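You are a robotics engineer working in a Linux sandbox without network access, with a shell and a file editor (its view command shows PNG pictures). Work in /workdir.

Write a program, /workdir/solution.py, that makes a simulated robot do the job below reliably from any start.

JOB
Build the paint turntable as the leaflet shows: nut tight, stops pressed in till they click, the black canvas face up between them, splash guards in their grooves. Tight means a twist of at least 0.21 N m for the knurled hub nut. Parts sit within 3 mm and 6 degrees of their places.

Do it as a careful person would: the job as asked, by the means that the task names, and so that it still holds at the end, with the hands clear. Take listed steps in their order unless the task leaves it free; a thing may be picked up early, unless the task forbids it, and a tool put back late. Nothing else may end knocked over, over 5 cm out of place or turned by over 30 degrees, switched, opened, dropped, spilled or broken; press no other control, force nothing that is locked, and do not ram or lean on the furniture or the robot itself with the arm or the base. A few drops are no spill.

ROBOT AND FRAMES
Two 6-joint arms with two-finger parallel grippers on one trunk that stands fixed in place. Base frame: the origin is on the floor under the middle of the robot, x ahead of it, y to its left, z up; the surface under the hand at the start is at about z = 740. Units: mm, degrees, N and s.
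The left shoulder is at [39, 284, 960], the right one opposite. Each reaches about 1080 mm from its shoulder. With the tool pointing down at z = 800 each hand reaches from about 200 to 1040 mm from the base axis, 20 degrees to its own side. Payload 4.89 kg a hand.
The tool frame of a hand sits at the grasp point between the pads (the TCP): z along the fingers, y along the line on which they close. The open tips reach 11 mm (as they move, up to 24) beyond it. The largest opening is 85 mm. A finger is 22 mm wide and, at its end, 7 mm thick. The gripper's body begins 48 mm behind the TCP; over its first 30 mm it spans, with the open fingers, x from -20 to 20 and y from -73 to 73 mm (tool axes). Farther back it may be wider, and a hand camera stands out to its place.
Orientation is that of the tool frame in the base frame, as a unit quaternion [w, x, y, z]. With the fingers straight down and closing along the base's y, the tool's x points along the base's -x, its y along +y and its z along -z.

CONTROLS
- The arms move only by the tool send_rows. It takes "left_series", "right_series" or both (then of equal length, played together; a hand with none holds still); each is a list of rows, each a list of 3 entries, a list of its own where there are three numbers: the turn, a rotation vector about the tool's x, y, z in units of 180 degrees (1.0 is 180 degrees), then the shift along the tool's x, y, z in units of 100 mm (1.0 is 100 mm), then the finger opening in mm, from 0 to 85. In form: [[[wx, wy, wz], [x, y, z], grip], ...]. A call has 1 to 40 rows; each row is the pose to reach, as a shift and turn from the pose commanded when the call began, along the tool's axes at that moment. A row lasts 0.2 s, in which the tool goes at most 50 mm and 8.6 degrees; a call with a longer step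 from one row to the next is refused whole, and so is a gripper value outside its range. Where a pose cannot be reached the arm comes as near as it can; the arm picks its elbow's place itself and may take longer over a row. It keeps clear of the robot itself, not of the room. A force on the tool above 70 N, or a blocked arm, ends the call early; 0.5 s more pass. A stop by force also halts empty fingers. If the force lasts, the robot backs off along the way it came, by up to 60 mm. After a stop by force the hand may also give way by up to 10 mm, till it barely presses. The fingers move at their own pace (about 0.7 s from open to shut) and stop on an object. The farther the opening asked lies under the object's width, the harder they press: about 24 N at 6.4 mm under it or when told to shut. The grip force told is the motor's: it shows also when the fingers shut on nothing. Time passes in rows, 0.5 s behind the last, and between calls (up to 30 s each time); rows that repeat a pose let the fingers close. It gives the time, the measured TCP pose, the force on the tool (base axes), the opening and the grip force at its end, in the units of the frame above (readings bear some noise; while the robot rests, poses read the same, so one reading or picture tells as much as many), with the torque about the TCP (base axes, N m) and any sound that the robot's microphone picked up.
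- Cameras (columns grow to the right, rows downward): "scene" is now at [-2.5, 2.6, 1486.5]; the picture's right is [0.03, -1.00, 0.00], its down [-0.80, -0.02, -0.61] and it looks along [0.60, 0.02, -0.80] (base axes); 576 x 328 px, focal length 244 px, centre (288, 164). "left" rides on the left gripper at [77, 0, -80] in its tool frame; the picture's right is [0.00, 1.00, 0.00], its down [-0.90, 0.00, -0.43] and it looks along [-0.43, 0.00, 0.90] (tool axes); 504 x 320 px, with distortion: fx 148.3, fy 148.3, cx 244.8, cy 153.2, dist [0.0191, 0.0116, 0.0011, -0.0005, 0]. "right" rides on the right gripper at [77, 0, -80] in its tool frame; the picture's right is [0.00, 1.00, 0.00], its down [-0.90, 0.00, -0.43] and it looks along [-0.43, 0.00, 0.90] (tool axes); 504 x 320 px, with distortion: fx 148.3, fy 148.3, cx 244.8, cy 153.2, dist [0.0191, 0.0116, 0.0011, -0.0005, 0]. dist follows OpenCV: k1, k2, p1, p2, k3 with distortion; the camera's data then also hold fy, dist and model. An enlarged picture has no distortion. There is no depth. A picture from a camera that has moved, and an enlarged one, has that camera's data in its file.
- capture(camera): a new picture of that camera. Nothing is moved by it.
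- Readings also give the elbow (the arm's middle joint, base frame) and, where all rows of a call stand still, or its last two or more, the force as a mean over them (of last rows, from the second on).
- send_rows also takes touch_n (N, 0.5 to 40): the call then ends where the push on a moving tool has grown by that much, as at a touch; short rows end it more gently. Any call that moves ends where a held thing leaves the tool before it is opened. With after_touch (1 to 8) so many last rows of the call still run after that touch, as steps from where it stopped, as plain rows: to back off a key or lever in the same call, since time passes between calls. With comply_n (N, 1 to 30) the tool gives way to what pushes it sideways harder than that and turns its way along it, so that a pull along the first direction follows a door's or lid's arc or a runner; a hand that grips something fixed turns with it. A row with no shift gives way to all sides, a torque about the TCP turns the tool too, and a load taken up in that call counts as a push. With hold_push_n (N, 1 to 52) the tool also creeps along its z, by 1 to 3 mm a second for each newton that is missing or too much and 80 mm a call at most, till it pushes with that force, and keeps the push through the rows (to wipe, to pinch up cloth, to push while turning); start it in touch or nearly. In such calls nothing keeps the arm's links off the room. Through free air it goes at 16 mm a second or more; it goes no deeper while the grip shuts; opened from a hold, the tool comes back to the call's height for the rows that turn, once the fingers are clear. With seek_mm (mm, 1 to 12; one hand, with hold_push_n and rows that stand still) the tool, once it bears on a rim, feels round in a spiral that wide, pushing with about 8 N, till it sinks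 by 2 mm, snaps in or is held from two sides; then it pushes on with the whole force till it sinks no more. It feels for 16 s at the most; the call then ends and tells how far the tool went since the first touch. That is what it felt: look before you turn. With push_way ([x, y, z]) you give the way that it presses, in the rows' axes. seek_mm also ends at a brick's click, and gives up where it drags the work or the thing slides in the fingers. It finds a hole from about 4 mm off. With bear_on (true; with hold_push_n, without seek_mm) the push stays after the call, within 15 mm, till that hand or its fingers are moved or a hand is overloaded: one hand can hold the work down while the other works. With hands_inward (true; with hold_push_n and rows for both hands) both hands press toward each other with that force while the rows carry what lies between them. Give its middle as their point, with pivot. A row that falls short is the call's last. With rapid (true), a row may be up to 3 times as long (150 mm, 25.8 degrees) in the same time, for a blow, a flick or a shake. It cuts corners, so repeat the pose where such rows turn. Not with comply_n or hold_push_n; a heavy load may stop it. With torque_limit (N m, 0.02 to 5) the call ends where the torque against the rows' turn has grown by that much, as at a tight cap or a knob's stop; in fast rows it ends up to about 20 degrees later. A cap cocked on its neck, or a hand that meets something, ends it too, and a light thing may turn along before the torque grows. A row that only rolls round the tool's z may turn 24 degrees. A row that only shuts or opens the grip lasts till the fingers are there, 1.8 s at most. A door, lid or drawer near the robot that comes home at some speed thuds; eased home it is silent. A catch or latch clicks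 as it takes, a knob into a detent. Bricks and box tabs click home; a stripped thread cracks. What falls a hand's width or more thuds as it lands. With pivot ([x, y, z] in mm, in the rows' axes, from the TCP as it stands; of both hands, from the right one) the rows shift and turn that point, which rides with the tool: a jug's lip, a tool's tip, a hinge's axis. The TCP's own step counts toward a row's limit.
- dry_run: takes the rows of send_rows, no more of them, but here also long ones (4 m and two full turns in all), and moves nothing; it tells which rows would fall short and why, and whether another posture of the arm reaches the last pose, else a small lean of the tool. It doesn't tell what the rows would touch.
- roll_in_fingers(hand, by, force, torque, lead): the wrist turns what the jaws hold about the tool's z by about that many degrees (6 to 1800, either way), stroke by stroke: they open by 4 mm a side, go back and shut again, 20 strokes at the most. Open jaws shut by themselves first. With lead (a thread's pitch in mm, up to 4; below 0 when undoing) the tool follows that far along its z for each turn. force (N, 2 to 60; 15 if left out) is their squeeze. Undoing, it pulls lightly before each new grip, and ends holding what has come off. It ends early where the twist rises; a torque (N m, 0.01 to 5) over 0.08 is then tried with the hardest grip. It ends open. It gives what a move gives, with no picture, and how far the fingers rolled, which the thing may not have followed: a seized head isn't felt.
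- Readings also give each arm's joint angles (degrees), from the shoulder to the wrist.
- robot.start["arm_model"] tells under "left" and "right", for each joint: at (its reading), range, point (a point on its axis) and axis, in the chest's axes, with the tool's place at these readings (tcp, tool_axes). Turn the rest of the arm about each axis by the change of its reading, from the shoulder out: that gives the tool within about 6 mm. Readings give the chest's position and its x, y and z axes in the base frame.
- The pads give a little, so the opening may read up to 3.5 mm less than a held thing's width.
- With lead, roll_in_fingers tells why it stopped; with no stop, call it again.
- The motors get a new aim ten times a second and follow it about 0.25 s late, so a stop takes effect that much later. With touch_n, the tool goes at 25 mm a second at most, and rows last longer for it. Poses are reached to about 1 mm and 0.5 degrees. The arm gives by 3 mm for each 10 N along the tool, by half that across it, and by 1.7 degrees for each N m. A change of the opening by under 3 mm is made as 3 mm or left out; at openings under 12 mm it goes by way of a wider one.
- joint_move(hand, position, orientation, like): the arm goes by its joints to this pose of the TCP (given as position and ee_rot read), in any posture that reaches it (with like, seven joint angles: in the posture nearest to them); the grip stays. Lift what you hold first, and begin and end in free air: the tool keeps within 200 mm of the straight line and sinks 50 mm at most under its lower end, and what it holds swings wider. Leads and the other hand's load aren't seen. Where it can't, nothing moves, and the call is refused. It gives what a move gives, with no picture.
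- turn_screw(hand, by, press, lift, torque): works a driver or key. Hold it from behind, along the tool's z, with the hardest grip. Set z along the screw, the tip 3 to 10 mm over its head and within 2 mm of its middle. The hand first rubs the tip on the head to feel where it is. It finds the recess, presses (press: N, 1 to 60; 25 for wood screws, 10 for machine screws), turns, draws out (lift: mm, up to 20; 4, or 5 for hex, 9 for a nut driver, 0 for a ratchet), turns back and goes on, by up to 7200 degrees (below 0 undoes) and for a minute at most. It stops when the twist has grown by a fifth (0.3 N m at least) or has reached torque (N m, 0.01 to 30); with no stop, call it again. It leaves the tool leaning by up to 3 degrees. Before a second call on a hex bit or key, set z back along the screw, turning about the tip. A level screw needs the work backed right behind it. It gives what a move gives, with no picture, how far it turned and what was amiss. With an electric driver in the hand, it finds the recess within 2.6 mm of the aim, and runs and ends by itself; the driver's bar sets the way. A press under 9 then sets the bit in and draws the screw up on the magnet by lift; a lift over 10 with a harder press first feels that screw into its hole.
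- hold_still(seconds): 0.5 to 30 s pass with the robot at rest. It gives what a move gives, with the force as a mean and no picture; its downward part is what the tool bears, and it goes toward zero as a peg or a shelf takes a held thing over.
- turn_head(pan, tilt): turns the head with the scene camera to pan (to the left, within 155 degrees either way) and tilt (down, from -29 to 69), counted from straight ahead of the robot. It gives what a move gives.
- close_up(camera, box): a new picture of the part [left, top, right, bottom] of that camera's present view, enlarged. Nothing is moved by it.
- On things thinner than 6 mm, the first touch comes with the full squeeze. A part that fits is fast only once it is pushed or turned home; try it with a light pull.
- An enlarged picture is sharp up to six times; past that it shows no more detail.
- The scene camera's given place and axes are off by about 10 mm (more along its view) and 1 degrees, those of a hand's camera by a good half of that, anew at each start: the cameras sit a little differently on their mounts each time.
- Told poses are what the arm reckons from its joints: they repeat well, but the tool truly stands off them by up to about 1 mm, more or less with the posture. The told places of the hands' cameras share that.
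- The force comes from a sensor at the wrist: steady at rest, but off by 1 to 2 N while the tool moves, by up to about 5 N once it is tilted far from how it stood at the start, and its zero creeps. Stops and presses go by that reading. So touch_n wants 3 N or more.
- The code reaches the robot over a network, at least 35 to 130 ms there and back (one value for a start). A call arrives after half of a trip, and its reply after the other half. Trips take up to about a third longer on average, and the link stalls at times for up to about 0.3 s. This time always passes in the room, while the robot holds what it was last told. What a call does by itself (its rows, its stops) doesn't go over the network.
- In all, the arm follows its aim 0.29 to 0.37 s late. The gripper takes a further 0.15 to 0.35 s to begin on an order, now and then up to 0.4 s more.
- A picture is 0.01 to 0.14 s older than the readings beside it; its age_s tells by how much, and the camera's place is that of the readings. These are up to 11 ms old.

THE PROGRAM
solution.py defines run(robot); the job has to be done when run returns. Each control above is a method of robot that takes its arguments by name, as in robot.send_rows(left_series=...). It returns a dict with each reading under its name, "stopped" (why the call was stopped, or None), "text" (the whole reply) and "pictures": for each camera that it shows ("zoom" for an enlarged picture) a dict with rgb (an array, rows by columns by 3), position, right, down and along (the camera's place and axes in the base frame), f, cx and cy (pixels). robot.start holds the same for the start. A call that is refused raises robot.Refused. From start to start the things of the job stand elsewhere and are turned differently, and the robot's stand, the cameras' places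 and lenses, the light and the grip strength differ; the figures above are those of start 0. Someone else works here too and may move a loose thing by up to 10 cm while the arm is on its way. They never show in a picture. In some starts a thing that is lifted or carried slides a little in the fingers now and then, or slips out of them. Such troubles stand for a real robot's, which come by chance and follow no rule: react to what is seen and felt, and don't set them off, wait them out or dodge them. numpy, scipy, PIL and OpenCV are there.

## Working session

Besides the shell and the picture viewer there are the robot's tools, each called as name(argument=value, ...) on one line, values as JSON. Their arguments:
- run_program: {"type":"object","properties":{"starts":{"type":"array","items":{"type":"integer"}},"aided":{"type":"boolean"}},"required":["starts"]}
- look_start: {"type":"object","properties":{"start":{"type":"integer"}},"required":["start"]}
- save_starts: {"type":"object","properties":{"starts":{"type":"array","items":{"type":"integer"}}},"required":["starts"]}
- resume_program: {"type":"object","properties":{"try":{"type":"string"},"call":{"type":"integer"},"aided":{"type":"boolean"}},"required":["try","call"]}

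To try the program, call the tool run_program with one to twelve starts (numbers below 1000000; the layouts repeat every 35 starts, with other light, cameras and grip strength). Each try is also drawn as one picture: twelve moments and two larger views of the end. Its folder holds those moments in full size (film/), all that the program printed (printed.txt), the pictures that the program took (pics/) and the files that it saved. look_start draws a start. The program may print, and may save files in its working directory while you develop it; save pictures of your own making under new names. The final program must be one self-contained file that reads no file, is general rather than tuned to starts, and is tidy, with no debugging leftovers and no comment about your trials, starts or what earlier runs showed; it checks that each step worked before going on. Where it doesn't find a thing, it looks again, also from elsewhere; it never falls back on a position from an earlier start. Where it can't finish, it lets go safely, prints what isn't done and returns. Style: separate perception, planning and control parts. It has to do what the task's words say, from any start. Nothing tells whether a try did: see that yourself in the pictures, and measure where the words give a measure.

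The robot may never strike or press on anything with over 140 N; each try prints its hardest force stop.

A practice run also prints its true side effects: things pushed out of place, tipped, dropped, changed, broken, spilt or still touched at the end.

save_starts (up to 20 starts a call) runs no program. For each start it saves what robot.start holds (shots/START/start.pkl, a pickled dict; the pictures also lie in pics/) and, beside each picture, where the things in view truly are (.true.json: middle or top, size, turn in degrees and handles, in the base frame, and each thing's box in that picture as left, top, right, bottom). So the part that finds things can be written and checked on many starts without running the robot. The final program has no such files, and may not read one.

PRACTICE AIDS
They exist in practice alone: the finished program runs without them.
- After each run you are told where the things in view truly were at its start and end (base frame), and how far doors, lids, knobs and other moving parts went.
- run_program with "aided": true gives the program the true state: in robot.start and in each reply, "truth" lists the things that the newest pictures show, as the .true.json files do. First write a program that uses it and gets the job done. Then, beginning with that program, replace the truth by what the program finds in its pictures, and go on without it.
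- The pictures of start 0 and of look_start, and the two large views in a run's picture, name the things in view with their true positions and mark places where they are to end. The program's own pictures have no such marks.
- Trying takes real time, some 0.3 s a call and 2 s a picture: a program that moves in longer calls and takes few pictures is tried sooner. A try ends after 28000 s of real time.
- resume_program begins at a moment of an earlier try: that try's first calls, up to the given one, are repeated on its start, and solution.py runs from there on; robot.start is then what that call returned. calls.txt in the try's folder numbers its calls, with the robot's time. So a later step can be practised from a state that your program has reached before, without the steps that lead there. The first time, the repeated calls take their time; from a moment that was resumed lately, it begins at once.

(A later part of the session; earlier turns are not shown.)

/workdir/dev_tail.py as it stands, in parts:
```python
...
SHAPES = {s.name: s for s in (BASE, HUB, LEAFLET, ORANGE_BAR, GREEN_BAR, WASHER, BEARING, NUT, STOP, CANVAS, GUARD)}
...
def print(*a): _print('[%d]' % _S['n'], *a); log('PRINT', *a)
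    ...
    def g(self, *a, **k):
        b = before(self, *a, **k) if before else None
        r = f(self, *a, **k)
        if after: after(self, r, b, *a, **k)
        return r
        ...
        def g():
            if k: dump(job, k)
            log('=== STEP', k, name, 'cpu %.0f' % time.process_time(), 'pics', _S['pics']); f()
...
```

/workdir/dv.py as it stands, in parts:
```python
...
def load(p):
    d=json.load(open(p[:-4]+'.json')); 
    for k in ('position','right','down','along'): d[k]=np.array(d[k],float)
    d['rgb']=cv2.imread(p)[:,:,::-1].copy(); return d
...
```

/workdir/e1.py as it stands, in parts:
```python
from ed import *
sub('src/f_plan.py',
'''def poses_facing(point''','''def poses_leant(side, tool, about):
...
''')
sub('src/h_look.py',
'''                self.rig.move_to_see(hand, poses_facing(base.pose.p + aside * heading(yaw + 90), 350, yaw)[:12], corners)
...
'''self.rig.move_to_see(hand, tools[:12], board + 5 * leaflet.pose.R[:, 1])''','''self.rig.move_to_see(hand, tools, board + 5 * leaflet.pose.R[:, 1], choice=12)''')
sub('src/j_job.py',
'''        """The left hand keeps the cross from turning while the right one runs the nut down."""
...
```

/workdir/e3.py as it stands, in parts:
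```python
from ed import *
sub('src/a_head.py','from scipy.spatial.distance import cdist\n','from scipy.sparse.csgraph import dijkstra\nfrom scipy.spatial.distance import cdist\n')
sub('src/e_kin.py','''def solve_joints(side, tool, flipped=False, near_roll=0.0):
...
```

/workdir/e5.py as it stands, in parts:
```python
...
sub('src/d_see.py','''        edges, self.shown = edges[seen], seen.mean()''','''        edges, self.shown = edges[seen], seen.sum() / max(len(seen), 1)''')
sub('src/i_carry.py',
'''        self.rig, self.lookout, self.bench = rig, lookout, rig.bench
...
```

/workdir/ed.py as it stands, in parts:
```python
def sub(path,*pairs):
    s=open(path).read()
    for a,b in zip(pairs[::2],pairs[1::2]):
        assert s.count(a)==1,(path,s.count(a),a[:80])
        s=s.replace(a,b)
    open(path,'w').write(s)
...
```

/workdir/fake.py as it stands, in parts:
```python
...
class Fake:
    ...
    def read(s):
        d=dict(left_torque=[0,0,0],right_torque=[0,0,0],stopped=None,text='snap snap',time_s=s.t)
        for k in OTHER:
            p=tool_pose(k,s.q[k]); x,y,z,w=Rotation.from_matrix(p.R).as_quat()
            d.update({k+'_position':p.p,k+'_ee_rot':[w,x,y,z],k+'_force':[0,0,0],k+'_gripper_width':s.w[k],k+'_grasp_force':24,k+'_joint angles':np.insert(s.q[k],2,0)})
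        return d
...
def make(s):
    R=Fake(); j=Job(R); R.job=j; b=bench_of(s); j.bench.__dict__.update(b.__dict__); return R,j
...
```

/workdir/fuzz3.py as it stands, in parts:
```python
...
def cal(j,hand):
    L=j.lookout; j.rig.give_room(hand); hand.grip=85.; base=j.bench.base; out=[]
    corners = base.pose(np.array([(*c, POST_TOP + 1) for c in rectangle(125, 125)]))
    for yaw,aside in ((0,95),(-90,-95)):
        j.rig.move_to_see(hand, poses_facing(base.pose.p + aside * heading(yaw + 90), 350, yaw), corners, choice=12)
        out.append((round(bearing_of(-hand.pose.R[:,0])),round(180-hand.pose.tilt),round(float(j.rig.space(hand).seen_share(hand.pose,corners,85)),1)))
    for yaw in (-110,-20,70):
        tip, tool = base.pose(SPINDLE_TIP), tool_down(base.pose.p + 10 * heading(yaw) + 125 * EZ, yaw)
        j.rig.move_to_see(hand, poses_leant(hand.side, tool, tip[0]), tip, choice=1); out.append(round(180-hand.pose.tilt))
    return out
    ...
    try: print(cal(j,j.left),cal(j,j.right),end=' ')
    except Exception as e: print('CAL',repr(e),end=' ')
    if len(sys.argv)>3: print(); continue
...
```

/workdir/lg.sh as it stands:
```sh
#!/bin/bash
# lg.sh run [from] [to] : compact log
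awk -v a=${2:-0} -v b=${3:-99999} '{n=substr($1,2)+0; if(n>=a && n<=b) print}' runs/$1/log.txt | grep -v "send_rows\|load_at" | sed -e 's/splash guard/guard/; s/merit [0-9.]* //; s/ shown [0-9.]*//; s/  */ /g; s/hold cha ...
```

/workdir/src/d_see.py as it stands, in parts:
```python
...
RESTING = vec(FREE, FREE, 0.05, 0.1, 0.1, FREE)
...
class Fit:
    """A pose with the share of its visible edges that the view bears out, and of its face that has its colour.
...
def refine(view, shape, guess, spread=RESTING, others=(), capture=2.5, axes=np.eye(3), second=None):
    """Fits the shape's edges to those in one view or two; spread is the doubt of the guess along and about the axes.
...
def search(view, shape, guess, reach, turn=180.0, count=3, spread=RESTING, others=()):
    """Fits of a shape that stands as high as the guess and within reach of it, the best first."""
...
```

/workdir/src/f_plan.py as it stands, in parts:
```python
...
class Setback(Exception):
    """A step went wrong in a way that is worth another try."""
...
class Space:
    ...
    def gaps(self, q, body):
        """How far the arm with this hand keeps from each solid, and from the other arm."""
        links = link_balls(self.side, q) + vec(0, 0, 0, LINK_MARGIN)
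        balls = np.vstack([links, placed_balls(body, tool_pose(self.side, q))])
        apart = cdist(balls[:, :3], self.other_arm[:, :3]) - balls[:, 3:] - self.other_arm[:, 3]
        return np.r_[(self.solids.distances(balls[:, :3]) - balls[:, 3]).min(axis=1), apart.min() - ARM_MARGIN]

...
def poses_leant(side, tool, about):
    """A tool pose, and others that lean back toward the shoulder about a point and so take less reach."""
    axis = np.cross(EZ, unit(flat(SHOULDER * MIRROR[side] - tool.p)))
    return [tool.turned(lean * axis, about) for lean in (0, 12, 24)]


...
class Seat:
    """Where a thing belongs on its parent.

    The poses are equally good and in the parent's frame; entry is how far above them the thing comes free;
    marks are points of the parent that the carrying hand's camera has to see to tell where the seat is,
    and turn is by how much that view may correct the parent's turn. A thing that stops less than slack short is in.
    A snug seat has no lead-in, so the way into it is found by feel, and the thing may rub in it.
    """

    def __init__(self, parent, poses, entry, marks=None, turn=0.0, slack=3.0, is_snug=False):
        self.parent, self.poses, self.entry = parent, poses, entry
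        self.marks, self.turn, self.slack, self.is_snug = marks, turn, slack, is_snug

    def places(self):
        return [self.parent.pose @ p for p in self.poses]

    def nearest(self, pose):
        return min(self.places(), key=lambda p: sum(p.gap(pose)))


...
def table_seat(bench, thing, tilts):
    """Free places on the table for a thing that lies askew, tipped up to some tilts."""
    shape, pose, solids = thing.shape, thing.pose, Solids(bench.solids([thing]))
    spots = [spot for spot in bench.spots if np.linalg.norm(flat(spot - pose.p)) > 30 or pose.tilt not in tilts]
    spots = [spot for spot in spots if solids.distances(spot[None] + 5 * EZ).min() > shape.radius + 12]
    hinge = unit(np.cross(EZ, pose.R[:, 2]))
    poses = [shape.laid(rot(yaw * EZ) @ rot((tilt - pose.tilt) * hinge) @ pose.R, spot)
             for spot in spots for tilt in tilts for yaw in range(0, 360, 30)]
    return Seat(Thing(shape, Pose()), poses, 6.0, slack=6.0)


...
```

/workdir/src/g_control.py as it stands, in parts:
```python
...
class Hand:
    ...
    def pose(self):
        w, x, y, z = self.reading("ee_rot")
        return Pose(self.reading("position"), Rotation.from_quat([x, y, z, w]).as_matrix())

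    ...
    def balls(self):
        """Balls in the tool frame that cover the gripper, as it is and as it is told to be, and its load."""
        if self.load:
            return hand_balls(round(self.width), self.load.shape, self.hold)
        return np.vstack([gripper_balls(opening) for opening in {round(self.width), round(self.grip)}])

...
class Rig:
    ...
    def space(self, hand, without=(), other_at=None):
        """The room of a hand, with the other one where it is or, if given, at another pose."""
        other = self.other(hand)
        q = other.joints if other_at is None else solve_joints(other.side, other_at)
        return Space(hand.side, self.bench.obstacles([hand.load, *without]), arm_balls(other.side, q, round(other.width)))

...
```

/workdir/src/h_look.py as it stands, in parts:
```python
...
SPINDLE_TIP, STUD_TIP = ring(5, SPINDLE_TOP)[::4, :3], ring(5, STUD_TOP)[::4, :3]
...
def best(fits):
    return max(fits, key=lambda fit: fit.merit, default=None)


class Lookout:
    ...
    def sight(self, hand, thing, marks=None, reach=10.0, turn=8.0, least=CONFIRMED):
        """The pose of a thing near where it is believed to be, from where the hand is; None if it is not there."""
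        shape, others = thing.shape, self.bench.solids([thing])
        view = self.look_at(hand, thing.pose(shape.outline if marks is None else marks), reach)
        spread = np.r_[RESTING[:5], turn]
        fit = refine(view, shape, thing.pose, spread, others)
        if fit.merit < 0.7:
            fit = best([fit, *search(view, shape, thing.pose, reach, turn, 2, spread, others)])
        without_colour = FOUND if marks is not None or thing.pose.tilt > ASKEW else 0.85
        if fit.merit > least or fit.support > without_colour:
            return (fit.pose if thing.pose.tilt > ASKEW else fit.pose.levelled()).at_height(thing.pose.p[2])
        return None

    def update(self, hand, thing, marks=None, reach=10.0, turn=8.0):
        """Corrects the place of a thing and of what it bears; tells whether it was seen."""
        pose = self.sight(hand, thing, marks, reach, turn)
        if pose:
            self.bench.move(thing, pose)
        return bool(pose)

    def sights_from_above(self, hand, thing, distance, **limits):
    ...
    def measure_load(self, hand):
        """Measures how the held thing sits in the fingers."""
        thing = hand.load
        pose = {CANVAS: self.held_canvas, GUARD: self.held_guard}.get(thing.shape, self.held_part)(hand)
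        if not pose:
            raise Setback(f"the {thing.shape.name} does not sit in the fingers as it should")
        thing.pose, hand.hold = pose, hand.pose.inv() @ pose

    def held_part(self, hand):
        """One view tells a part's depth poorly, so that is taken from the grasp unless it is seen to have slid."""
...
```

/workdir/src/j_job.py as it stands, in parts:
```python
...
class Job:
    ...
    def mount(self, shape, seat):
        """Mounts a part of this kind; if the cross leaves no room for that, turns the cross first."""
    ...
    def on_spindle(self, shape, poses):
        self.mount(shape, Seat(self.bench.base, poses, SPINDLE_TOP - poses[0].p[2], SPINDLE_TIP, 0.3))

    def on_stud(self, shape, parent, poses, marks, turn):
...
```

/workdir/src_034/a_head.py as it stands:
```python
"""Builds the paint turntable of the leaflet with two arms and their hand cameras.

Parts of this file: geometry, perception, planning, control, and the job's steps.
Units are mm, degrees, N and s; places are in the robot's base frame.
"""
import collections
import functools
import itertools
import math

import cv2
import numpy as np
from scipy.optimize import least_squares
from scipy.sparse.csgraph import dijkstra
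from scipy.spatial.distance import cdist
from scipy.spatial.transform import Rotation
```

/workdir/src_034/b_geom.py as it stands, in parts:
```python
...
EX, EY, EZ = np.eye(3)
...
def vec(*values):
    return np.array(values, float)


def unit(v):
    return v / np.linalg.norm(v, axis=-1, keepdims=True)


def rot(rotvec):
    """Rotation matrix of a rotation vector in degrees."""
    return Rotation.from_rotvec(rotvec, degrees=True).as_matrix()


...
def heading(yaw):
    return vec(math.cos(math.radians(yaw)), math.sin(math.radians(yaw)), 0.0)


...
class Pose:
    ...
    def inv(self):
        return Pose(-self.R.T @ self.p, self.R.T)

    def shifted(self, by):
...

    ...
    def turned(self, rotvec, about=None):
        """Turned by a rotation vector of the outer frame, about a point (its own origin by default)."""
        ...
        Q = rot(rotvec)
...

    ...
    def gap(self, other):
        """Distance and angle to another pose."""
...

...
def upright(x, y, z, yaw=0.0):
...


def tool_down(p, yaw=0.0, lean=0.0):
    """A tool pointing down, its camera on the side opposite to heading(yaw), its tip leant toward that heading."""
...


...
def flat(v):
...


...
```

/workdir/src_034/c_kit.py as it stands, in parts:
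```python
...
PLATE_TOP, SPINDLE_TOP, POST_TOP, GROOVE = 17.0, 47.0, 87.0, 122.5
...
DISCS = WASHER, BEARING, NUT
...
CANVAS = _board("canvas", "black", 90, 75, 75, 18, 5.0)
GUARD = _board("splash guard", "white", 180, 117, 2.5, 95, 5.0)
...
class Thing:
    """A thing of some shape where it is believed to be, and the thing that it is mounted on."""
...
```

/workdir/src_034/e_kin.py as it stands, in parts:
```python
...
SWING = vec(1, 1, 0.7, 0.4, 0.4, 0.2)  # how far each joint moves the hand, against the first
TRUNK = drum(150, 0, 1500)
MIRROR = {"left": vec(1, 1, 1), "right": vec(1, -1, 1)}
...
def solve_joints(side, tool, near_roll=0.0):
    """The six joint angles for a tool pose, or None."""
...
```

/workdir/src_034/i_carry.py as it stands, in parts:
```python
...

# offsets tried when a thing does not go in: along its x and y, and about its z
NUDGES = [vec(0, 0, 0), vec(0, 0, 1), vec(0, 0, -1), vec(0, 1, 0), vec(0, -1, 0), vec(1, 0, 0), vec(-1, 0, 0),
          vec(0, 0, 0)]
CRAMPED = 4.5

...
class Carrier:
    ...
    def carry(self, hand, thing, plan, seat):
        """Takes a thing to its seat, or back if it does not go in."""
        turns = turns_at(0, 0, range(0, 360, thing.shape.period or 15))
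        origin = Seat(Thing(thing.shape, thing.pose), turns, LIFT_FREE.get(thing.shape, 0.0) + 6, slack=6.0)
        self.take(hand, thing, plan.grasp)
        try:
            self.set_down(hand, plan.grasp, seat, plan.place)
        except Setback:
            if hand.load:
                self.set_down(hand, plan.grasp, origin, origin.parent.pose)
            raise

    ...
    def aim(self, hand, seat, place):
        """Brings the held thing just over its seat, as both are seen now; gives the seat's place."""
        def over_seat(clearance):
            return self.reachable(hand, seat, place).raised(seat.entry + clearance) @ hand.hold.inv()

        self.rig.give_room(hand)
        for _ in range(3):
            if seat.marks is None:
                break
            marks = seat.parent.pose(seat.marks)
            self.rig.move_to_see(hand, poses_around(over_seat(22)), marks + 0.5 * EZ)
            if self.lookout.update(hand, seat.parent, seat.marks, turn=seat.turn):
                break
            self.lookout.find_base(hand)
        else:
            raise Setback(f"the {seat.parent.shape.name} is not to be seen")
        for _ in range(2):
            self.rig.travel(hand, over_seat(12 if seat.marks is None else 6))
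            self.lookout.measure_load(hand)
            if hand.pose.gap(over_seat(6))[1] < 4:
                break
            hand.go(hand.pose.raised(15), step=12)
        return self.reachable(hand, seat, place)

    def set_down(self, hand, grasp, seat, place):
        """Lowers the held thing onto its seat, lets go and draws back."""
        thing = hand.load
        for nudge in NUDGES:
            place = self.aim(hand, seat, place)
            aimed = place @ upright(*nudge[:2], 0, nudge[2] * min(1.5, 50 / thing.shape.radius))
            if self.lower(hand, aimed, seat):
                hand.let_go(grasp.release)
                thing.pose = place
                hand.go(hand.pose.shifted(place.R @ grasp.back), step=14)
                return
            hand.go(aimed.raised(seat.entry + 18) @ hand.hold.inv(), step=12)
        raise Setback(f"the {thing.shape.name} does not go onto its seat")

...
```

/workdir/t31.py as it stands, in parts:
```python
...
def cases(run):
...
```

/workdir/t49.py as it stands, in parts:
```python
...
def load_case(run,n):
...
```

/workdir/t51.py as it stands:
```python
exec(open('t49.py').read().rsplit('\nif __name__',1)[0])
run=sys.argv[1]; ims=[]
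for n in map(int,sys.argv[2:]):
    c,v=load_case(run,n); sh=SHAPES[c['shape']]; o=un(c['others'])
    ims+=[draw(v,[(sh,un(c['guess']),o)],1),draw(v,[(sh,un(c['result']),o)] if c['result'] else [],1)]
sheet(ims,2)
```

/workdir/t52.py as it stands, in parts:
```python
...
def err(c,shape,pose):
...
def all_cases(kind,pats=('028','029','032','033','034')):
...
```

```bash
cd /workdir && cat > t53.py <<'EOF'
exec(open('t52.py').read().rsplit('\nif __name__',1)[0])
G={}; exec(''.join(open('src/'+f).read() for f in sorted(os.listdir('src')) if f[0] in 'abcdefgh'),G)
import types; held=types.FunctionType(G['Lookout'].held_part.__code__,globals())
class S: pass
for run,c,view in all_cases('load'):
    sh=SHAPES[c['shape']]
    if sh in (GUARD,CANVAS) or (len(sys.argv)>1 and not any(a in sh.name for a in sys.argv[1:])): continue
    v=view(); L=S(); L.look_at=lambda *a: v; h=S(); h.load=Thing(sh,un(c['guess'])); h.pose=un(c['tool'])
    r=held(L,h); old=un(c['result']); e0=err(c,sh,old)
    if e0 is None or np.linalg.norm(e0[0])>60: continue
    e1=err(c,sh,r) if r else None
    if r is None or r.gap(old)[0]>0.5 or np.linalg.norm(e0[0])>2.4: print(run,c['n'],sh.name,'old',e0[0].round(1),'new',e1 and e1[0].round(1),'tilt %.0f/%s'%((r or old).tilt,e0[1]),'in tool',(h.pose.R.T@e1[0]).round(1) if e1 else '',flush=True)
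EOF
(timeout 500 python3 t53.py arm hub nut > f0.txt 2>&1 & timeout 500 python3 t53.py washer bearing stop > f1.txt 2>&1; wait); cat f0.txt f1.txt
cat > t54.py <<'EOF'
exec(open('t52.py').read().rsplit('\nif __name__',1)[0])
out=collections.defaultdict(list)
for d in sorted(x for p in ('028','032','033','034') for x in glob.glob(f'runs/{p}_*/cases.pkl')):
    run=d.split('/')[1]; last=None; prev=None
    for c in cases(run):
        if c['kind']=='sight' and c['result']:
            last=c
        if c['kind']=='load' and last:
            sh=SHAPES[c['shape']]; first=prev!=c['shape'] or last['n']-pn>14; prev=c['shape']; pn=c['n']
            if sh in (GUARD,CANVAS) or not first or last['shape']==c['shape']: continue
            es=err(last,SHAPES[last['shape']],un(last['result'])); eg=err(c,sh,un(c['guess'])); ef=err(c,sh,un(c['result']))
            if not(es and eg and ef) or np.linalg.norm(eg[0])>4: continue
            R=un(c['tool']).R; x=unit(flat(R[:,0])); y=np.cross(-EZ,x); A=np.array([x,y])
            out[sh.name].append(np.r_[A@(eg[0]-es[0]),A@(ef[0]-es[0]),A@((ef[0]+eg[0])/2-es[0])])
for k,v in out.items():
    v=np.array(v); print(k,len(v),'mean',v.mean(axis=0).round(2),'rms',np.sqrt((v**2).mean(axis=0)).round(2),'max',np.abs(v).max(axis=0).round(1))
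EOF
python3 t54.py
```

```text
029_start40 166 green cross arm old [ 2.1  1.4 -0.3] new [ 2.1  1.4 -0.3] tilt 4/4 in tool [-1.4 -2.1  0.6]
032_start2 97 hub old [2.5 0.5 0.4] new [2.5 0.5 0.4] tilt 0/0 in tool [-1.9  1.6 -0.4]
033_start7 91 orange cross arm old [ 2.2  0.8 -0.6] new [ 2.2  0.8 -0.6] tilt 0/0 in tool [-2.2  0.8  0.6]
033_start7 160 green cross arm old [0.8 2.1 1.8] new [0.8 2.1 1.8] tilt 0/1 in tool [ 2.1  0.8 -1.8]
033_start8 275 green cross arm old [-0.3 -2.5 -0.6] new [-0.3 -2.5 -0.6] tilt 0/0 in tool [-2.1 -0.3  1.4]
034_start52 203 green cross arm old [ 0.8 -2.4 -0.5] new [ 0.8 -2.4 -0.5] tilt 9/10 in tool [-1.9  0.9  1.5]
034_start52 206 green cross arm old [ -6.6   4.  -25.3] new [-0.  -3.3 -0.1] tilt 3/4 in tool [-2.5  0.   2.1]
029_start40 69 washer old [ 3.1  0.9 -0.9] new [ 3.1  0.9 -0.9] tilt 0/0 in tool [-3.2  0.1  0.9]
032_start2 78 thrust bearing old [ 2.5  0.4 -0. ] new [ 2.5  0.4 -0. ] tilt 2/1 in tool [-1.9  1.6 -0. ]
033_start8 321 washer old [-0.2 -1.3 -2.7] new [-0.2 -1.3 -2.7] tilt 28/31 in tool [-2.5 -0.2  1.7]
033_start8 335 washer old [ 0.3 -0.8 -2.4] new [ 0.3 -0.8 -2.4] tilt 0/2 in tool [-1.6 -0.2  1.9]
034_start52 59 washer old [ 2.6 -1.1 -1.3] new [ 2.6 -1.1 -1.3] tilt 0/1 in tool [-2.8  0.4  1.3]
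034_start52 69 washer old [ 2.3 -1.6 -1.4] new [ 2.3 -1.6 -1.4] tilt 0/1 in tool [-2.8 -0.2  1.4]
034_start52 79 washer old [ 2.4 -1.4 -2.1] new [ 2.4 -1.4 -2.1] tilt 1/1 in tool [-2.8  0.   2.1]
034_start52 90 washer old [ 2.1 -0.7 -1.5] new [ 2.1 -0.7 -1.5] tilt 0/0 in tool [-2.1  0.4  1.5]
034_start52 100 washer old [ 2.1 -0.9 -1.1] new [ 2.1 -0.9 -1.1] tilt 0/0 in tool [-2.3  0.3  1.1]
034_start52 116 washer old [ 1.4 -1.4 -1.6] new [ 1.4 -1.4 -1.6] tilt 0/0 in tool [-1.8 -0.5  1.6]
washer 27 mean [-0.14  0.07 -0.36  0.2  -0.25  0.13] rms [0.64 0.59 0.75 0.44 0.63 0.45] max [1.8 1.5 2.3 1.  1.6 1.2]
thrust bearing 11 mean [-0.68  0.23 -0.46  0.19 -0.57  0.21] rms [0.78 0.46 0.61 0.41 0.64 0.38] max [1.4 0.9 1.  0.8 1.1 0.7]
hub 15 mean [-0.3   0.22 -0.28  0.22 -0.29  0.22] rms [0.58 0.53 0.56 0.39 0.52 0.39] max [1.1 0.9 1.3 0.7 1.2 0.6]
orange cross arm 13 mean [ 0.08 -0.29 -0.05  0.14  0.01 -0.07] rms [1.02 0.97 0.51 0.51 0.71 0.6 ] max [2.2 2.7 1.  1.2 1.6 1.3]
green cross arm 14 mean [-0.19  0.   -0.51  0.05 -0.35  0.03] rms [1.51 0.75 1.19 0.44 1.22 0.55] max [2.6 1.4 3.2 0.9 2.9 1. ]
hub nut 12 mean [-0.1  -0.1  -0.14  0.03 -0.12 -0.04] rms [0.79 0.68 0.58 0.5  0.65 0.56] max [1.6 1.3 1.2 1.2 1.4 1.3]
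stop 24 mean [-0.54 -0.2  -0.87 -0.09 -0.71 -0.14] rms [1.09 0.77 1.36 0.52 1.19 0.61] max [3.2 1.6 4.3 1.  3.8 1.2]
```

```bash
cd /workdir && ./lg.sh 034_start51 415 470 200 | grep -v "at rest"; cat > t55.py <<'EOF'
exec(open('t52.py').read().rsplit('\nif __name__',1)[0])
for n in map(int,sys.argv[2:]):
    c,v=load_case(sys.argv[1],n); sh=SHAPES[c['shape']]; o=un(c['others']); g=un(c['guess']); sp=np.r_[RESTING[:5],2.0]
    print(n,c['args'][1:],c['kw'],'guess',err(c,sh,g),'res',err(c,sh,un(c['result'])))
    f0=Fit(v,sh,g,o,g); print('  at guess sup %.2f col %.2f n %d'%(f0.support,f0.colour,f0.count))
    for f in [refine(v,sh,g,sp,o),*search(v,sh,g,10,2,2,sp,o)]: print('  ',err(c,sh,f.pose)[0].round(1),'sup %.2f col %.2f merit %.2f n %d'%(f.support,f.colour,f.merit,f.count))
EOF
python3 t55.py 034_start51 427 442; python3 t51.py 034_start51 427 442
```

```text
[415 1094s] lower True off [ 0.26 -0.2 0.54]
[418 1097s] sight l guard sup 0.76 col 0.67 n 122 (1 fits) moved [ 0.05 -0.79] -0.3 | err [-0.2 -0.8 0.5] yaw -0.1 tt 0
[420 1104s] plan guard left cost 0.2 wide 22 
[421 1104s] sight l guard sup 0.97 col 0.40 n 118 (3 fits) moved [ 0.9 -0.18] 0.1 | err [0.8 0.8 0.5] yaw 0.1 tt 0
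[423 1109s] seize l guard True width 4.9 force 25.5 tool [343.3 -1.9 842.5] [-0. -0. -1.]
[427 1117s] sight l base sup 0.64 col 0.27 n 103 (2 fits) moved [7.01 0.03] -0.2 | err [7.2 0.2 0.5] yaw -0.1 tt 0
[431 1129s] load l guard sup 0.80 col 0.82 n 173 (2 fits) hc [ 2.21 -0.19 -1.54] [ 0.08 -0.03 -0. ] | err [-1.3 -0.2 0.8] yaw -0.2 tt 0
[439 1146s] dip False
[439 1146s] lower False off [ 0.99 -0.53 61.36]
[442 1149s] sight l base sup 0.61 col 0.73 n 109 (2 fits) moved [ 0.6 -0.24] 0.1 | err [7.8 0. 0.5] yaw -0.0 tt 0
[446 1161s] load l guard sup 0.79 col 0.63 n 172 (2 fits) hc [-4.41 -0.4 -1.54] [-0.03 -3.86 -0.01] | err [-1.9 -1. 0.8] yaw -0.1 tt 4
[456 1186s] dip False
[456 1186s] lower False off [ 1.16 -0.2 60.99]
[459 1190s] sight l base sup 0.77 col 0.39 n 132 (2 fits) moved [-8.1 0.31] 0.1 | err [-0.3 0.3 0.5] yaw 0.1 tt 0
[464 1203s] load l guard sup 0.81 col 0.88 n 180 (2 fits) hc [-7.22 0. -2.08] [-0.03 -4.34 -0.01] | err [-0.2 -0.4 1.3] yaw -0.1 tt 4
[469 1215s] load l guard sup 0.92 col 0.64 n 175 (2 fits) hc [-0.1 0. -0.25] [-0.05 0.03 -0.01] | err [-0.3 -0.6 1. ] yaw 0.3 tt 0
427 (10.0, 2.0) {} guess (array([0.22, 0.21, 0.5 ]), 0) res (array([7.23, 0.24, 0.5 ]), 0)
  at guess sup 0.70 col 0.11 n 107
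   [-0.1  0.5  0.5] sup 0.81 col 0.12 merit 0.34 n 107
   [7.2 0.2 0.5] sup 0.64 col 0.27 merit 0.36 n 103
442 (10.0, 2.0) {} guess (array([7.23, 0.24, 0.5 ]), 0) res (array([7.83, 0.  , 0.5 ]), 0)
  at guess sup 0.57 col 0.74 n 111
   [7.8 0.1 0.5] sup 0.61 col 0.73 merit 0.61 n 109
   [7.8 0.  0.5] sup 0.61 col 0.73 merit 0.61 n 109
```

View /workdir/v/a.png

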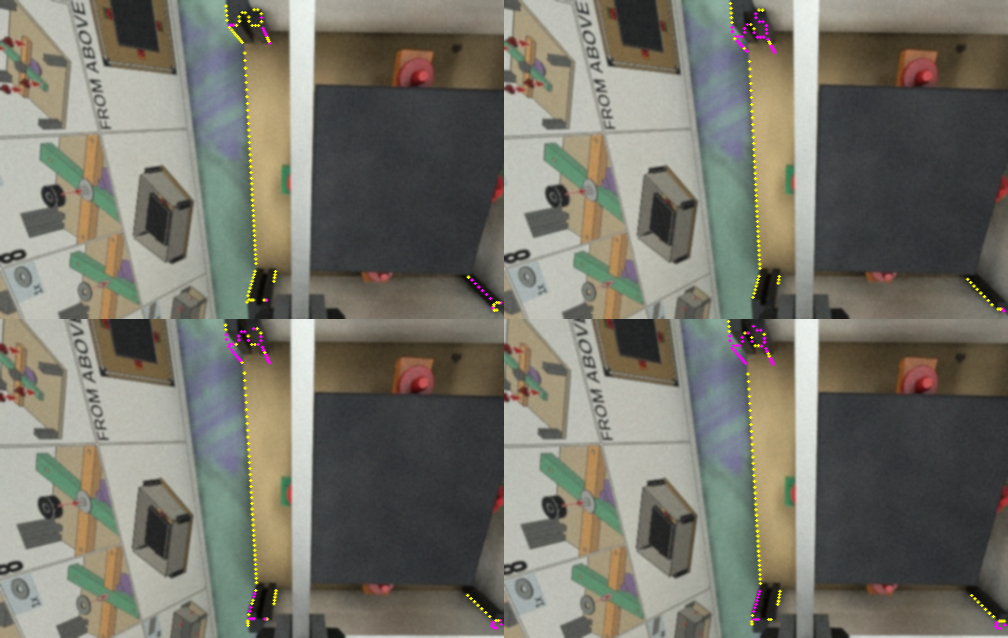

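```bash
cd /workdir && python3 - <<'EOF'
from ed import *
sub('src/h_look.py',
'''        spread = np.r_[RESTING[:5], turn]
        fit = refine(view, shape, thing.pose, spread, others)
        if fit.merit < 0.7:
            fit = best([fit, *search(view, shape, thing.pose, reach, turn, 2, spread, others)])
''','''        spread, rating = np.r_[RESTING[:5], turn], operator.attrgetter("merit" if marks is None else "support")
        fit = refine(view, shape, thing.pose, spread, others)
        if rating(fit) < 0.7:
            fit = max([fit, *search(view, shape, thing.pose, reach, turn, 2, spread, others)], key=rating)
''',
'''        """The pose of a thing near where it is believed to be, from where the hand is; None if it is not there."""
''','''        """The pose of a thing near where it is believed to be, from where the hand is; None if it is not there.

        A view of some marks shows too little of the thing's face to go by its colour.
        """
''')
sub('src/a_head.py','import math\n','import math\nimport operator\n')
sub('src/i_carry.py',
'''# offsets tried when a thing does not go in: along its x and y, and about its z
NUDGES = [vec(0, 0, 0), vec(0, 0, 1), vec(0, 0, -1), vec(0, 1, 0), vec(0, -1, 0), vec(1, 0, 0), vec(-1, 0, 0),
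          vec(0, 0, 0)]
''','''# offsets tried when a thing does not go in: away from the hand's camera, across that, and about the upright
NUDGES = [(0, 0, 0), (1.3, 0, 0), (0, 0, 1), (0, 0, -1), (-1.3, 0, 0), (0, 1.1, 0), (0, -1.1, 0), (2.5, 0, 0),
          (0, 0, 0)]
''',
'''        for nudge in NUDGES:
            place = self.aim(hand, seat, place)
            aimed = place @ upright(*nudge[:2], 0, nudge[2] * min(1.5, 50 / thing.shape.radius))
''','''        for away, across, turn in (nudge for nudge in NUDGES if thing.shape.period or not nudge[2]):
            place = self.aim(hand, seat, place)
            shift = rot(hand.pose.yaw * EZ) @ vec(-away, across, 0)
            aimed = place.shifted(shift).turned(turn * min(1.5, 50 / thing.shape.radius) * EZ)
''',
'''LIFT_FREE.get(thing.shape, 0.0) + 6, slack=6.0)''','''LIFT_FREE.get(thing.shape, 0.0) + 6, slack=6.0)''',
'''            self.lookout.measure_load(hand)
            if hand.pose.gap''','''            if not self.lookout.measure_load(hand) and seat.parent in (self.bench.base, *self.bench.things):
                raise Setback(f"the {hand.load.shape.name} does not sit in the fingers as it should")
            if hand.pose.gap''')
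sub('src/h_look.py',
'''        """Measures how the held thing sits in the fingers."""
''','''        """Measures how the held thing sits in the fingers; tells whether that could be seen."""
''',
'''        if not pose:
            raise Setback(f"the {thing.shape.name} does not sit in the fingers as it should")
        thing.pose, hand.hold = pose, hand.pose.inv() @ pose
''','''        if pose:
            thing.pose, hand.hold = pose, hand.pose.inv() @ pose
        return bool(pose)
''')
sub('src/j_job.py',
'''        self.mount(shape, Seat(self.bench.base, poses, SPINDLE_TOP - poses[0].p[2], SPINDLE_TIP, 0.3))
''','''        """A disc that is well down the spindle slides the rest of the way by itself."""
        entry = SPINDLE_TOP - poses[0].p[2]
        self.mount(shape, Seat(self.bench.base, poses, entry, SPINDLE_TIP, 0.3, 9.0 if shape in DISCS else 3.0))
''')
EOF
grep -n "measure_load" dev_tail.py
```

```text
53:wrap_method(Lookout, 'measure_load', _after_load, _before_load)
81:wrap_method(Lookout, 'measure_load', lambda s, r, b, hand: _case('load', s, hand, hand.load, b, result=_plain(hand.load.pose)), lambda s, hand: hand.load.pose)
```

```bash
cd /workdir && python3 - <<'EOF'
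from ed import *
sub('src/i_carry.py',
'''and seat.parent in (self.bench.base, *self.bench.things):''','''and not seat.is_rough:''',
'''LIFT_FREE.get(thing.shape, 0.0) + 6, slack=6.0)''','''LIFT_FREE.get(thing.shape, 0.0) + 6, is_rough=True)''')
sub('src/f_plan.py',
'''    A snug seat has no lead-in, so the way into it is found by feel, and the thing may rub in it.
''','''    A snug seat has no lead-in, so the way into it is found by feel, and the thing may rub in it.
    A rough seat is only a place to lay a thing down, however it sits in the fingers.
''',
'''slack=3.0, is_snug=False):
        self.parent, self.poses, self.entry = parent, poses, entry
        self.marks, self.turn, self.slack, self.is_snug = marks, turn, slack, is_snug
''','''slack=3.0, is_snug=False, is_rough=False):
        self.parent, self.poses, self.entry, self.marks, self.turn = parent, poses, entry, marks, turn
        self.slack, self.is_snug, self.is_rough = slack + 3.0 * is_rough, is_snug, is_rough
''',
'''poses, 6.0, slack=6.0)''','''poses, 6.0, is_rough=True)''')
EOF
(timeout 560 python3 fake.py 0 1 5 8 > f0.txt 2>&1 & timeout 560 python3 fake.py 9 12 13 15 > f1.txt 2>&1; wait); cat f0.txt f1.txt; sed -i 's/poses_facing(base.pose.p + aside \* heading(yaw + 90), 350, yaw), corners/[t for a in (aside,-aside) for t in poses_facing(base.pose.p + a * heading(yaw + 90), 350, yaw)], corners/' fuzz2.py fuzz3.py; python3 fuzz3.py 0 40 x | awk '{print}' | grep -c CAL;  python3 fuzz3.py 9 10 x; python3 mk.py
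```

```text
0 23+2 22+2 21+2 34+2 24+1 29+2 23+2 27+1 85+5 34+6 79+8 25+1 168+6 | total 599+39
1 24+2 29+2 22+2 34+2 23+1 31+2 30+3 38+1 109+16 32+5 78+10 25+1 175+6 | total 655+53
5 23+2 22+2 31+3 24+2 33+2 29+3 30+2 38+2 91+8 35+7 80+10 25+1 174+6 | total 640+50
8 23+2 30+3 32+2 20+2 52+4 29+2 22+1 27+1 88+5 33+6 78+9 24+1 167+6 | total 630+44
9 23+2 23+6 22+2 20+2 25+1 30+2 29+2 38+1 92+7 35+6 82+8 25+1 174+7 | total 623+47
12 22+2 22+1 25+1 21+1 22+1 21+2 22+2 29+1 88+5 34+6 79+8 25+1 176+9 | total 593+41
13 24+3 20+2 31+2 20+2 23+1 29+3 29+3 36+2 89+9 34+6 82+11 26+1 172+6 | total 621+51
15 22+2 31+2 32+2 22+3 23+1 20+1 21+1 28+1 86+5 36+5 79+8 24+1 165+7 | total 595+40
1
9 layout 15 base [626. 223.] d [-47.  79.] yaw 8 CAL NoWay('no free viewpoint for the right hand') 
```

```bash
cd /workdir && sed -e "s/print('CAL',repr(e),end=' ')/print(traceback.format_exc()[-900:])/" fuzz3.py > fuzz4.py && python3 fuzz4.py 9 10 x; cat > t56.py <<'EOF'
exec(open('fake.py').read().split("\nif __name__")[0])
R,j=make(15); b=j.bench; b.base.pose=upright(626,223,740,8); h=j.right; sp=j.rig.space(h)
for yaw in (-110,-20,70):
    tip, tool = b.base.pose(SPINDLE_TIP), tool_down(b.base.pose.p + 10 * heading(yaw) + 125 * EZ, yaw)
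    for t in poses_leant('right',tool,tip[0]):
        q=solve_joints('right',t); g=sp.gaps(q,h.balls()) if q is not None else None
        print(yaw,q,g is not None and (g.min().round(1),g.argmin()))
EOF
python3 t56.py
```

```text
9 layout 15 base [626. 223.] d [-47.  79.] yaw 8 Traceback (most recent call last):
  File "/workdir/fuzz4.py", line 25, in <module>
    try: print(cal(j,j.left),cal(j,j.right),end=' ')
                             ~~~^^^^^^^^^^^
  File "/workdir/fuzz4.py", line 14, in cal
    j.rig.move_to_see(hand, poses_leant(hand.side, tool, tip[0]), tip, choice=1); out.append(round(180-hand.pose.tilt))
    ~~~~~~~~~~~~~~~~~^^^^^^^^^^^^^^^^^^^^^^^^^^^^^^^^^^^^^^^^^^^^^^^^^^^^^^^^^^^
  File "<string>", line 261, in move_to_see
  File "<string>", line 992, in viewpoint
NoWay: no free viewpoint for the right hand


-110 [ 39.3   56.53  46.35 102.88  90.   149.3 ] (np.float64(3.0), np.int64(1))
-110 [ 38.52  48.19  66.96 126.97  87.96 148.73] (np.float64(6.6), np.int64(1))
-110 [ 37.65  44.3   81.67 149.6   85.65 148.56] (np.float64(9.6), np.int64(1))
-20 [ 39.06  59.03  41.5  100.54  90.    59.06] (np.float64(4.1), np.int64(1))
-20 [ 38.31  49.77  63.52 125.13  87.99  58.51] (np.float64(7.0), np.int64(1))
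-20 [ 37.45  45.24  78.92 147.79  85.72  58.35] (np.float64(10.7), np.int64(1))
70 [ 39.98  60.2   39.22  99.43  90.   -30.02] (np.float64(0.5), np.int64(1))
70 [ 39.23  50.48  61.98 124.3   88.   -30.56] (np.float64(3.7), np.int64(1))
70 [ 38.39  45.66  77.7  147.    85.75 -30.72] (np.float64(6.9), np.int64(1))
```

```bash
cd /workdir && sed -i 's/TRUNK = drum(150, 0, 1500)/TRUNK = drum(138, 0, 1500)/' src/e_kin.py && python3 fuzz3.py 9 10 && python3 mk.py
```

```text
9 layout 15 base [626. 223.] d [-47.  79.] yaw 8 [(0, 0, 1.0), (-90, 0, 1.0), 0, 0, 0] [(60, 24, 0.8), (60, 24, 1.0), 0, 0, 0] t 658
```

run_program(starts=[49,52,18,19], aided=true)

```text
start 49: the program ran to its end; ended at 1053 s after 400 calls; force stops 0; side effects: none; picture: runs/035_start49/film.png
truly, at the start (base frame, mm): turntable base middle [655.0, 90.0, 783.0], turned 180.0 degrees; wide washer middle [841.0, 221.0, 759.0], turned 180.0 degrees; wide washer middle [841.0, 149.0, 759.0], turned 180.0 degrees; thrust bearing middle [376.0, -139.0, 745.0], turned -17.0 degrees; turntable hub middle [410.0, 169.0, 768.0], turned -103.0 degrees; orange cross arm middle [973.0, 25.0, 747.0], turned 10.0 degrees; green cross arm middle [983.0, -51.0, 747.0], turned -176.0 degrees; black primed canvas middle [975.0, 170.0, 789.0], turned 180.0 degrees; splash guard middle [360.0, 47.0, 793.0], turned 180.0 degrees; splash guard middle [360.0, 12.0, 793.0], turned 180.0 degrees; splash guard middle [360.0, -23.0, 793.0], turned 180.0 degrees; splash guard middle [360.0, -58.0, 793.0], turned 180.0 degrees; knurled hub nut middle [376.0, 101.0, 747.0], turned -168.0 degrees; canvas stop middle [446.0, 235.0, 761.0], turned 180.0 degrees; canvas stop middle [392.0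, 235.0, 761.0], turned 180.0 degrees; canvas stop middle [338.0, 235.0, 761.0], turned 180.0 degrees
truly, at the end (base frame, mm): turntable base middle [655.0, 90.0, 783.0], turned 180.0 degrees; wide washer middle [655.0, 89.0, 809.0], turned -166.0 degrees; wide washer middle [656.0, 90.0, 758.0], turned -180.0 degrees; turntable hub middle [655.0, 89.0, 798.0], turned -3.0 degrees; orange cross arm middle [655.0, 89.0, 801.0], turned -4.0 degrees; green cross arm middle [655.0, 90.0, 801.0], turned 88.0 degrees; black primed canvas middle [655.0, 91.0, 827.0], turned 179.0 degrees; splash guard middle [656.0, -33.0, 804.0], turned -180.0 degrees; splash guard middle [533.0, 90.0, 804.0], turned 90.0 degrees; splash guard middle [655.0, 212.0, 804.0], turned -180.0 degrees; splash guard middle [778.0, 90.0, 804.0], turned 90.0 degrees; knurled hub nut middle [655.0, 89.0, 817.0], turned -96.0 degrees; canvas stop middle [736.0, 84.0, 815.0], turned 176.0 degrees; canvas stop middle [574.0, 94.0, 815.0], turned 177.0 degrees; canvas stop middle [653.0, 8.0, 815.0], turned 89.0 degrees; canvas stop middle [657.0, 171.0, 815.0], turned 89.0 degrees

start 52: the program ran to its end; ended at 1199 s after 454 calls; force stops 0; side effects: none; picture: runs/035_start52/film.png
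truly, at the start (base frame, mm): turntable base middle [655.0, -10.0, 783.0], turned 180.0 degrees; wide washer middle [841.0, 121.0, 759.0], turned 180.0 degrees; wide washer middle [841.0, 49.0, 759.0], turned 180.0 degrees; thrust bearing middle [435.0, 76.0, 745.0], turned 177.0 degrees; turntable hub middle [464.0, 0.0, 768.0], turned 165.0 degrees; orange cross arm middle [992.0, -19.0, 747.0], turned -159.0 degrees; green cross arm middle [1073.0, -174.0, 747.0], turned 172.0 degrees; black primed canvas middle [975.0, 70.0, 789.0], turned 180.0 degrees; splash guard middle [360.0, -53.0, 793.0], turned 180.0 degrees; splash guard middle [360.0, -88.0, 793.0], turned 180.0 degrees; splash guard middle [360.0, -123.0, 793.0], turned 180.0 degrees; splash guard middle [360.0, -158.0, 793.0], turned 180.0 degrees; knurled hub nut middle [320.0, 11.0, 747.0], turned -2.0 degrees; canvas stop middle [446.0, 135.0, 761.0], turned 180.0 degrees; canvas stop middle [392.0, 135.0, 761.0], turned 180.0 degrees; canvas stop middle [338.0, 135.0, 761.0], turned 180.0 degrees
truly, at the end (base frame, mm): turntable base middle [641.0, 80.0, 783.0], turned 176.0 degrees; wide washer middle [640.0, 79.0, 809.0], turned -168.0 degrees; wide washer middle [641.0, 80.0, 758.0], turned 177.0 degrees; thrust bearing middle [641.0, 80.0, 764.0], turned -153.0 degrees; turntable hub middle [640.0, 79.0, 798.0], turned 175.0 degrees; orange cross arm middle [641.0, 79.0, 801.0], turned 177.0 degrees; green cross arm middle [641.0, 80.0, 801.0], turned 86.0 degrees; black primed canvas middle [640.0, 79.0, 827.0], turned 176.0 degrees; splash guard middle [634.0, -43.0, 804.0], turned 177.0 degrees; splash guard middle [519.0, 88.0, 804.0], turned -94.0 degrees; splash guard middle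 [649.0, 203.0, 804.0], turned 176.0 degrees; splash guard middle [763.0, 73.0, 804.0], turned -94.0 degrees; canvas stop middle [722.0, 75.0, 815.0], turned 177.0 degrees; canvas stop middle [560.0, 84.0, 815.0], turned 166.0 degrees; canvas stop middle [635.0, -1.0, 815.0], turned 78.0 degrees; canvas stop middle [646.0, 161.0, 815.0], turned 158.0 degrees
[13] calibrating again: the spindle is not where it was seen
[76] thrust bearing: what the left hand held slipped out

start 18: the program ran to its end; ended at 1175 s after 468 calls; force stops 0; side effects: none; picture: runs/035_start18/film.png
truly, at the start (base frame, mm): turntable base middle [655.0, -10.0, 783.0], turned 180.0 degrees; wide washer middle [841.0, 121.0, 759.0], turned 180.0 degrees; wide washer middle [841.0, 49.0, 759.0], turned 180.0 degrees; thrust bearing middle [351.0, 44.0, 745.0], turned -15.0 degrees; turntable hub middle [452.0, 41.0, 768.0], turned 106.0 degrees; orange cross arm middle [939.0, -91.0, 747.0], turned 4.0 degrees; green cross arm middle [990.0, -38.0, 747.0], turned 180.0 degrees; black primed canvas middle [975.0, 70.0, 789.0], turned 180.0 degrees; splash guard middle [360.0, -53.0, 793.0], turned 180.0 degrees; splash guard middle [360.0, -88.0, 793.0], turned 180.0 degrees; splash guard middle [360.0, -123.0, 793.0], turned 180.0 degrees; splash guard middle [360.0, -158.0, 793.0], turned 180.0 degrees; knurled hub nut middle [262.0, 43.0, 747.0], turned 0.0 degrees; canvas stop middle [446.0, 135.0, 761.0], turned 180.0 degrees; canvas stop middle [392.0, 135.0, 761.0], turned 180.0 degrees; canvas stop middle [338.0, 135.0, 761.0], turned 180.0 degrees
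truly, at the end (base frame, mm): turntable base middle [655.0, -10.0, 783.0], turned 180.0 degrees; wide washer middle [655.0, -11.0, 809.0], turned -166.0 degrees; wide washer middle [655.0, -10.0, 758.0], turned 165.0 degrees; turntable hub middle [655.0, -11.0, 798.0], turned 176.0 degrees; orange cross arm middle [655.0, -10.0, 801.0], turned -3.0 degrees; green cross arm middle [655.0, -10.0, 801.0], turned 88.0 degrees; black primed canvas middle [656.0, -9.0, 827.0], turned 178.0 degrees; splash guard middle [656.0, -133.0, 804.0], turned -180.0 degrees; splash guard middle [533.0, -10.0, 804.0], turned -90.0 degrees; splash guard middle [655.0, 113.0, 804.0], turned 180.0 degrees; splash guard middle [778.0, -10.0, 804.0], turned -90.0 degrees; canvas stop middle [736.0, -15.0, 815.0], turned 178.0 degrees; canvas stop middle [574.0, -6.0, 815.0], turned 177.0 degrees; canvas stop middle [652.0, -91.0, 815.0], turned 88.0 degrees; canvas stop middle [659.0, 71.0, 815.0], turned 88.0 degrees

start 19: the program ran to its end; ended at 1165 s after 448 calls; force stops 0; side effects: none; picture: runs/035_start19/film.png
truly, at the start (base frame, mm): turntable base middle [705.0, -10.0, 783.0], turned 180.0 degrees; wide washer middle [891.0, 121.0, 759.0], turned 180.0 degrees; wide washer middle [891.0, 49.0, 759.0], turned 180.0 degrees; thrust bearing middle [405.0, 61.0, 745.0], turned -120.0 degrees; turntable hub middle [505.0, 54.0, 768.0], turned -155.0 degrees; orange cross arm middle [1024.0, -31.0, 747.0], turned 173.0 degrees; green cross arm middle [1026.0, -151.0, 747.0], turned -175.0 degrees; black primed canvas middle [1025.0, 70.0, 789.0], turned 180.0 degrees; splash guard middle [410.0, -53.0, 793.0], turned 180.0 degrees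; splash guard middle [410.0, -88.0, 793.0], turned 180.0 degrees; splash guard middle [410.0, -123.0, 793.0], turned 180.0 degrees; splash guard middle [410.0, -158.0, 793.0], turned 180.0 degrees; knurled hub nut middle [327.0, 63.0, 747.0], turned 176.0 degrees; canvas stop middle [496.0, 135.0, 761.0], turned 180.0 degrees; canvas stop middle [442.0, 135.0, 761.0], turned 180.0 degrees; canvas stop middle [388.0, 135.0, 761.0], turned 180.0 degrees
truly, at the end (base frame, mm): turntable base middle [705.0, -10.0, 783.0], turned 180.0 degrees; wide washer middle [705.0, -11.0, 809.0], turned -164.0 degrees; turntable hub middle [705.0, -11.0, 798.0], turned 178.0 degrees; orange cross arm middle [705.0, -11.0, 801.0], turned 179.0 degrees; green cross arm middle [705.0, -10.0, 801.0], turned 90.0 degrees; black primed canvas middle [704.0, -10.0, 827.0], turned 179.0 degrees; splash guard middle [706.0, -133.0, 804.0], turned -180.0 degrees; splash guard middle [582.0, -10.0, 804.0], turned -90.0 degrees; splash guard middle [704.0, 112.0, 804.0], turned -180.0 degrees; splash guard middle [827.0, -11.0, 804.0], turned -90.0 degrees; canvas stop middle [787.0, -12.0, 815.0], turned 179.0 degrees; canvas stop middle [624.0, -10.0, 815.0], turned 179.0 degrees; canvas stop middle [705.0, -91.0, 815.0], turned 90.0 degrees; canvas stop middle [705.0, 71.0, 815.0], turned 89.0 degrees
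```

```bash
cd /workdir; for s in 49 52 18 19; do echo "== $s"; grep -h "roll_in\|pressed\|lower False\|PRINT\|dip False\|NONE\|dragged" runs/035_start$s/log.txt | sed 's/  */ /g' | cut -c1-230; done
```

```text
== 49
[165 426s] roll_in_fingers [('r', [654.8, 89.6, 843.8], [-0.3, 0.1, 0.2], 47.2)] 1020.0
[166 492s] roll_in_fingers [('r', [655.0, 89.9, 840.9], [0.0, 0.0, 0.3], 47.2)] 900.0
[167 530s] roll_in_fingers [('r', [654.7, 89.9, 840.9], [0.2, 0.6, -0.1], 46.8)] the twist at the wrist rose to the torque asked for 255.0
[253 687s] pressed 2
[268 723s] pressed 4
== 52
[13 28s] PRINT calibrating again: the spindle is not where it was seen
[76 202s] PRINT thrust bearing: what the left hand held slipped out
[140 348s] sight r green cross arm merit 0.32 sup 0.32 col 0.93 shown 1.00 n 260 (6 fits) NONE | err [-68.3 45.3 0. ] yaw 2.5 truetilt 0
[146 361s] dragged True [1072.89 -173.96 740. ] -7.686776922688581 -> [1013. -141.66 740. ] -9.826911335112596
[205 552s] roll_in_fingers [('r', [640.3, 80.3, 842.4], [-0.3, 0.5, -0.5], 47.6)] 1020.0
[206 619s] roll_in_fingers [('r', [640.4, 79.5, 839.7], [-0.5, 0.8, -0.5], 47.6)] 900.0
[207 658s] roll_in_fingers [('r', [639.3, 79.1, 839.5], [-0.2, 0.3, -0.3], 47.3)] the twist at the wrist rose to the torque asked for 257.0
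[261 749s] lower False off [ 0.53 -1.8 4.01]
[303 818s] pressed 2
[319 854s] pressed 4
== 18
[164 400s] roll_in_fingers [('r', [655.2, -9.9, 841.0], [0.4, 0.0, 0.0], 47.2)] 1030.0
[165 466s] roll_in_fingers [('r', [655.4, -9.2, 839.3], [0.5, 0.3, -0.2], 47.2)] 900.0
[166 504s] roll_in_fingers [('r', [655.0, -9.7, 839.5], [0.5, 0.7, -0.7], 46.4)] the twist at the wrist rose to the torque asked for 234.0
[250 649s] pressed 2
[264 681s] pressed 4
[355 907s] dip False
[355 907s] lower False off [ 1.34 -1.12 62.24]
[375 960s] dip False
[375 960s] lower False off [-1.34 -0.41 62.02]
[417 1052s] dip False
[417 1052s] lower False off [ 0.77 0.22 60.89]
== 19
[130 303s] dragged True [1026.63 -151.68 740. ] 5.410270103734329 -> [974.64 -60.57 740. ] 2.457180962134626
[190 488s] roll_in_fingers [('r', [704.2, -9.9, 841.8], [0.0, -0.5, -0.6], 47.1)] 1030.0
[191 554s] roll_in_fingers [('r', [704.5, -9.5, 837.9], [-0.5, -0.2, 0.0], 47.1)] 900.0
[192 592s] roll_in_fingers [('r', [705.0, -9.6, 837.2], [-0.7, -0.5, -0.7], 47.1)] the twist at the wrist rose to the torque asked for 233.0
[279 744s] pressed 2
[293 777s] pressed 4
```

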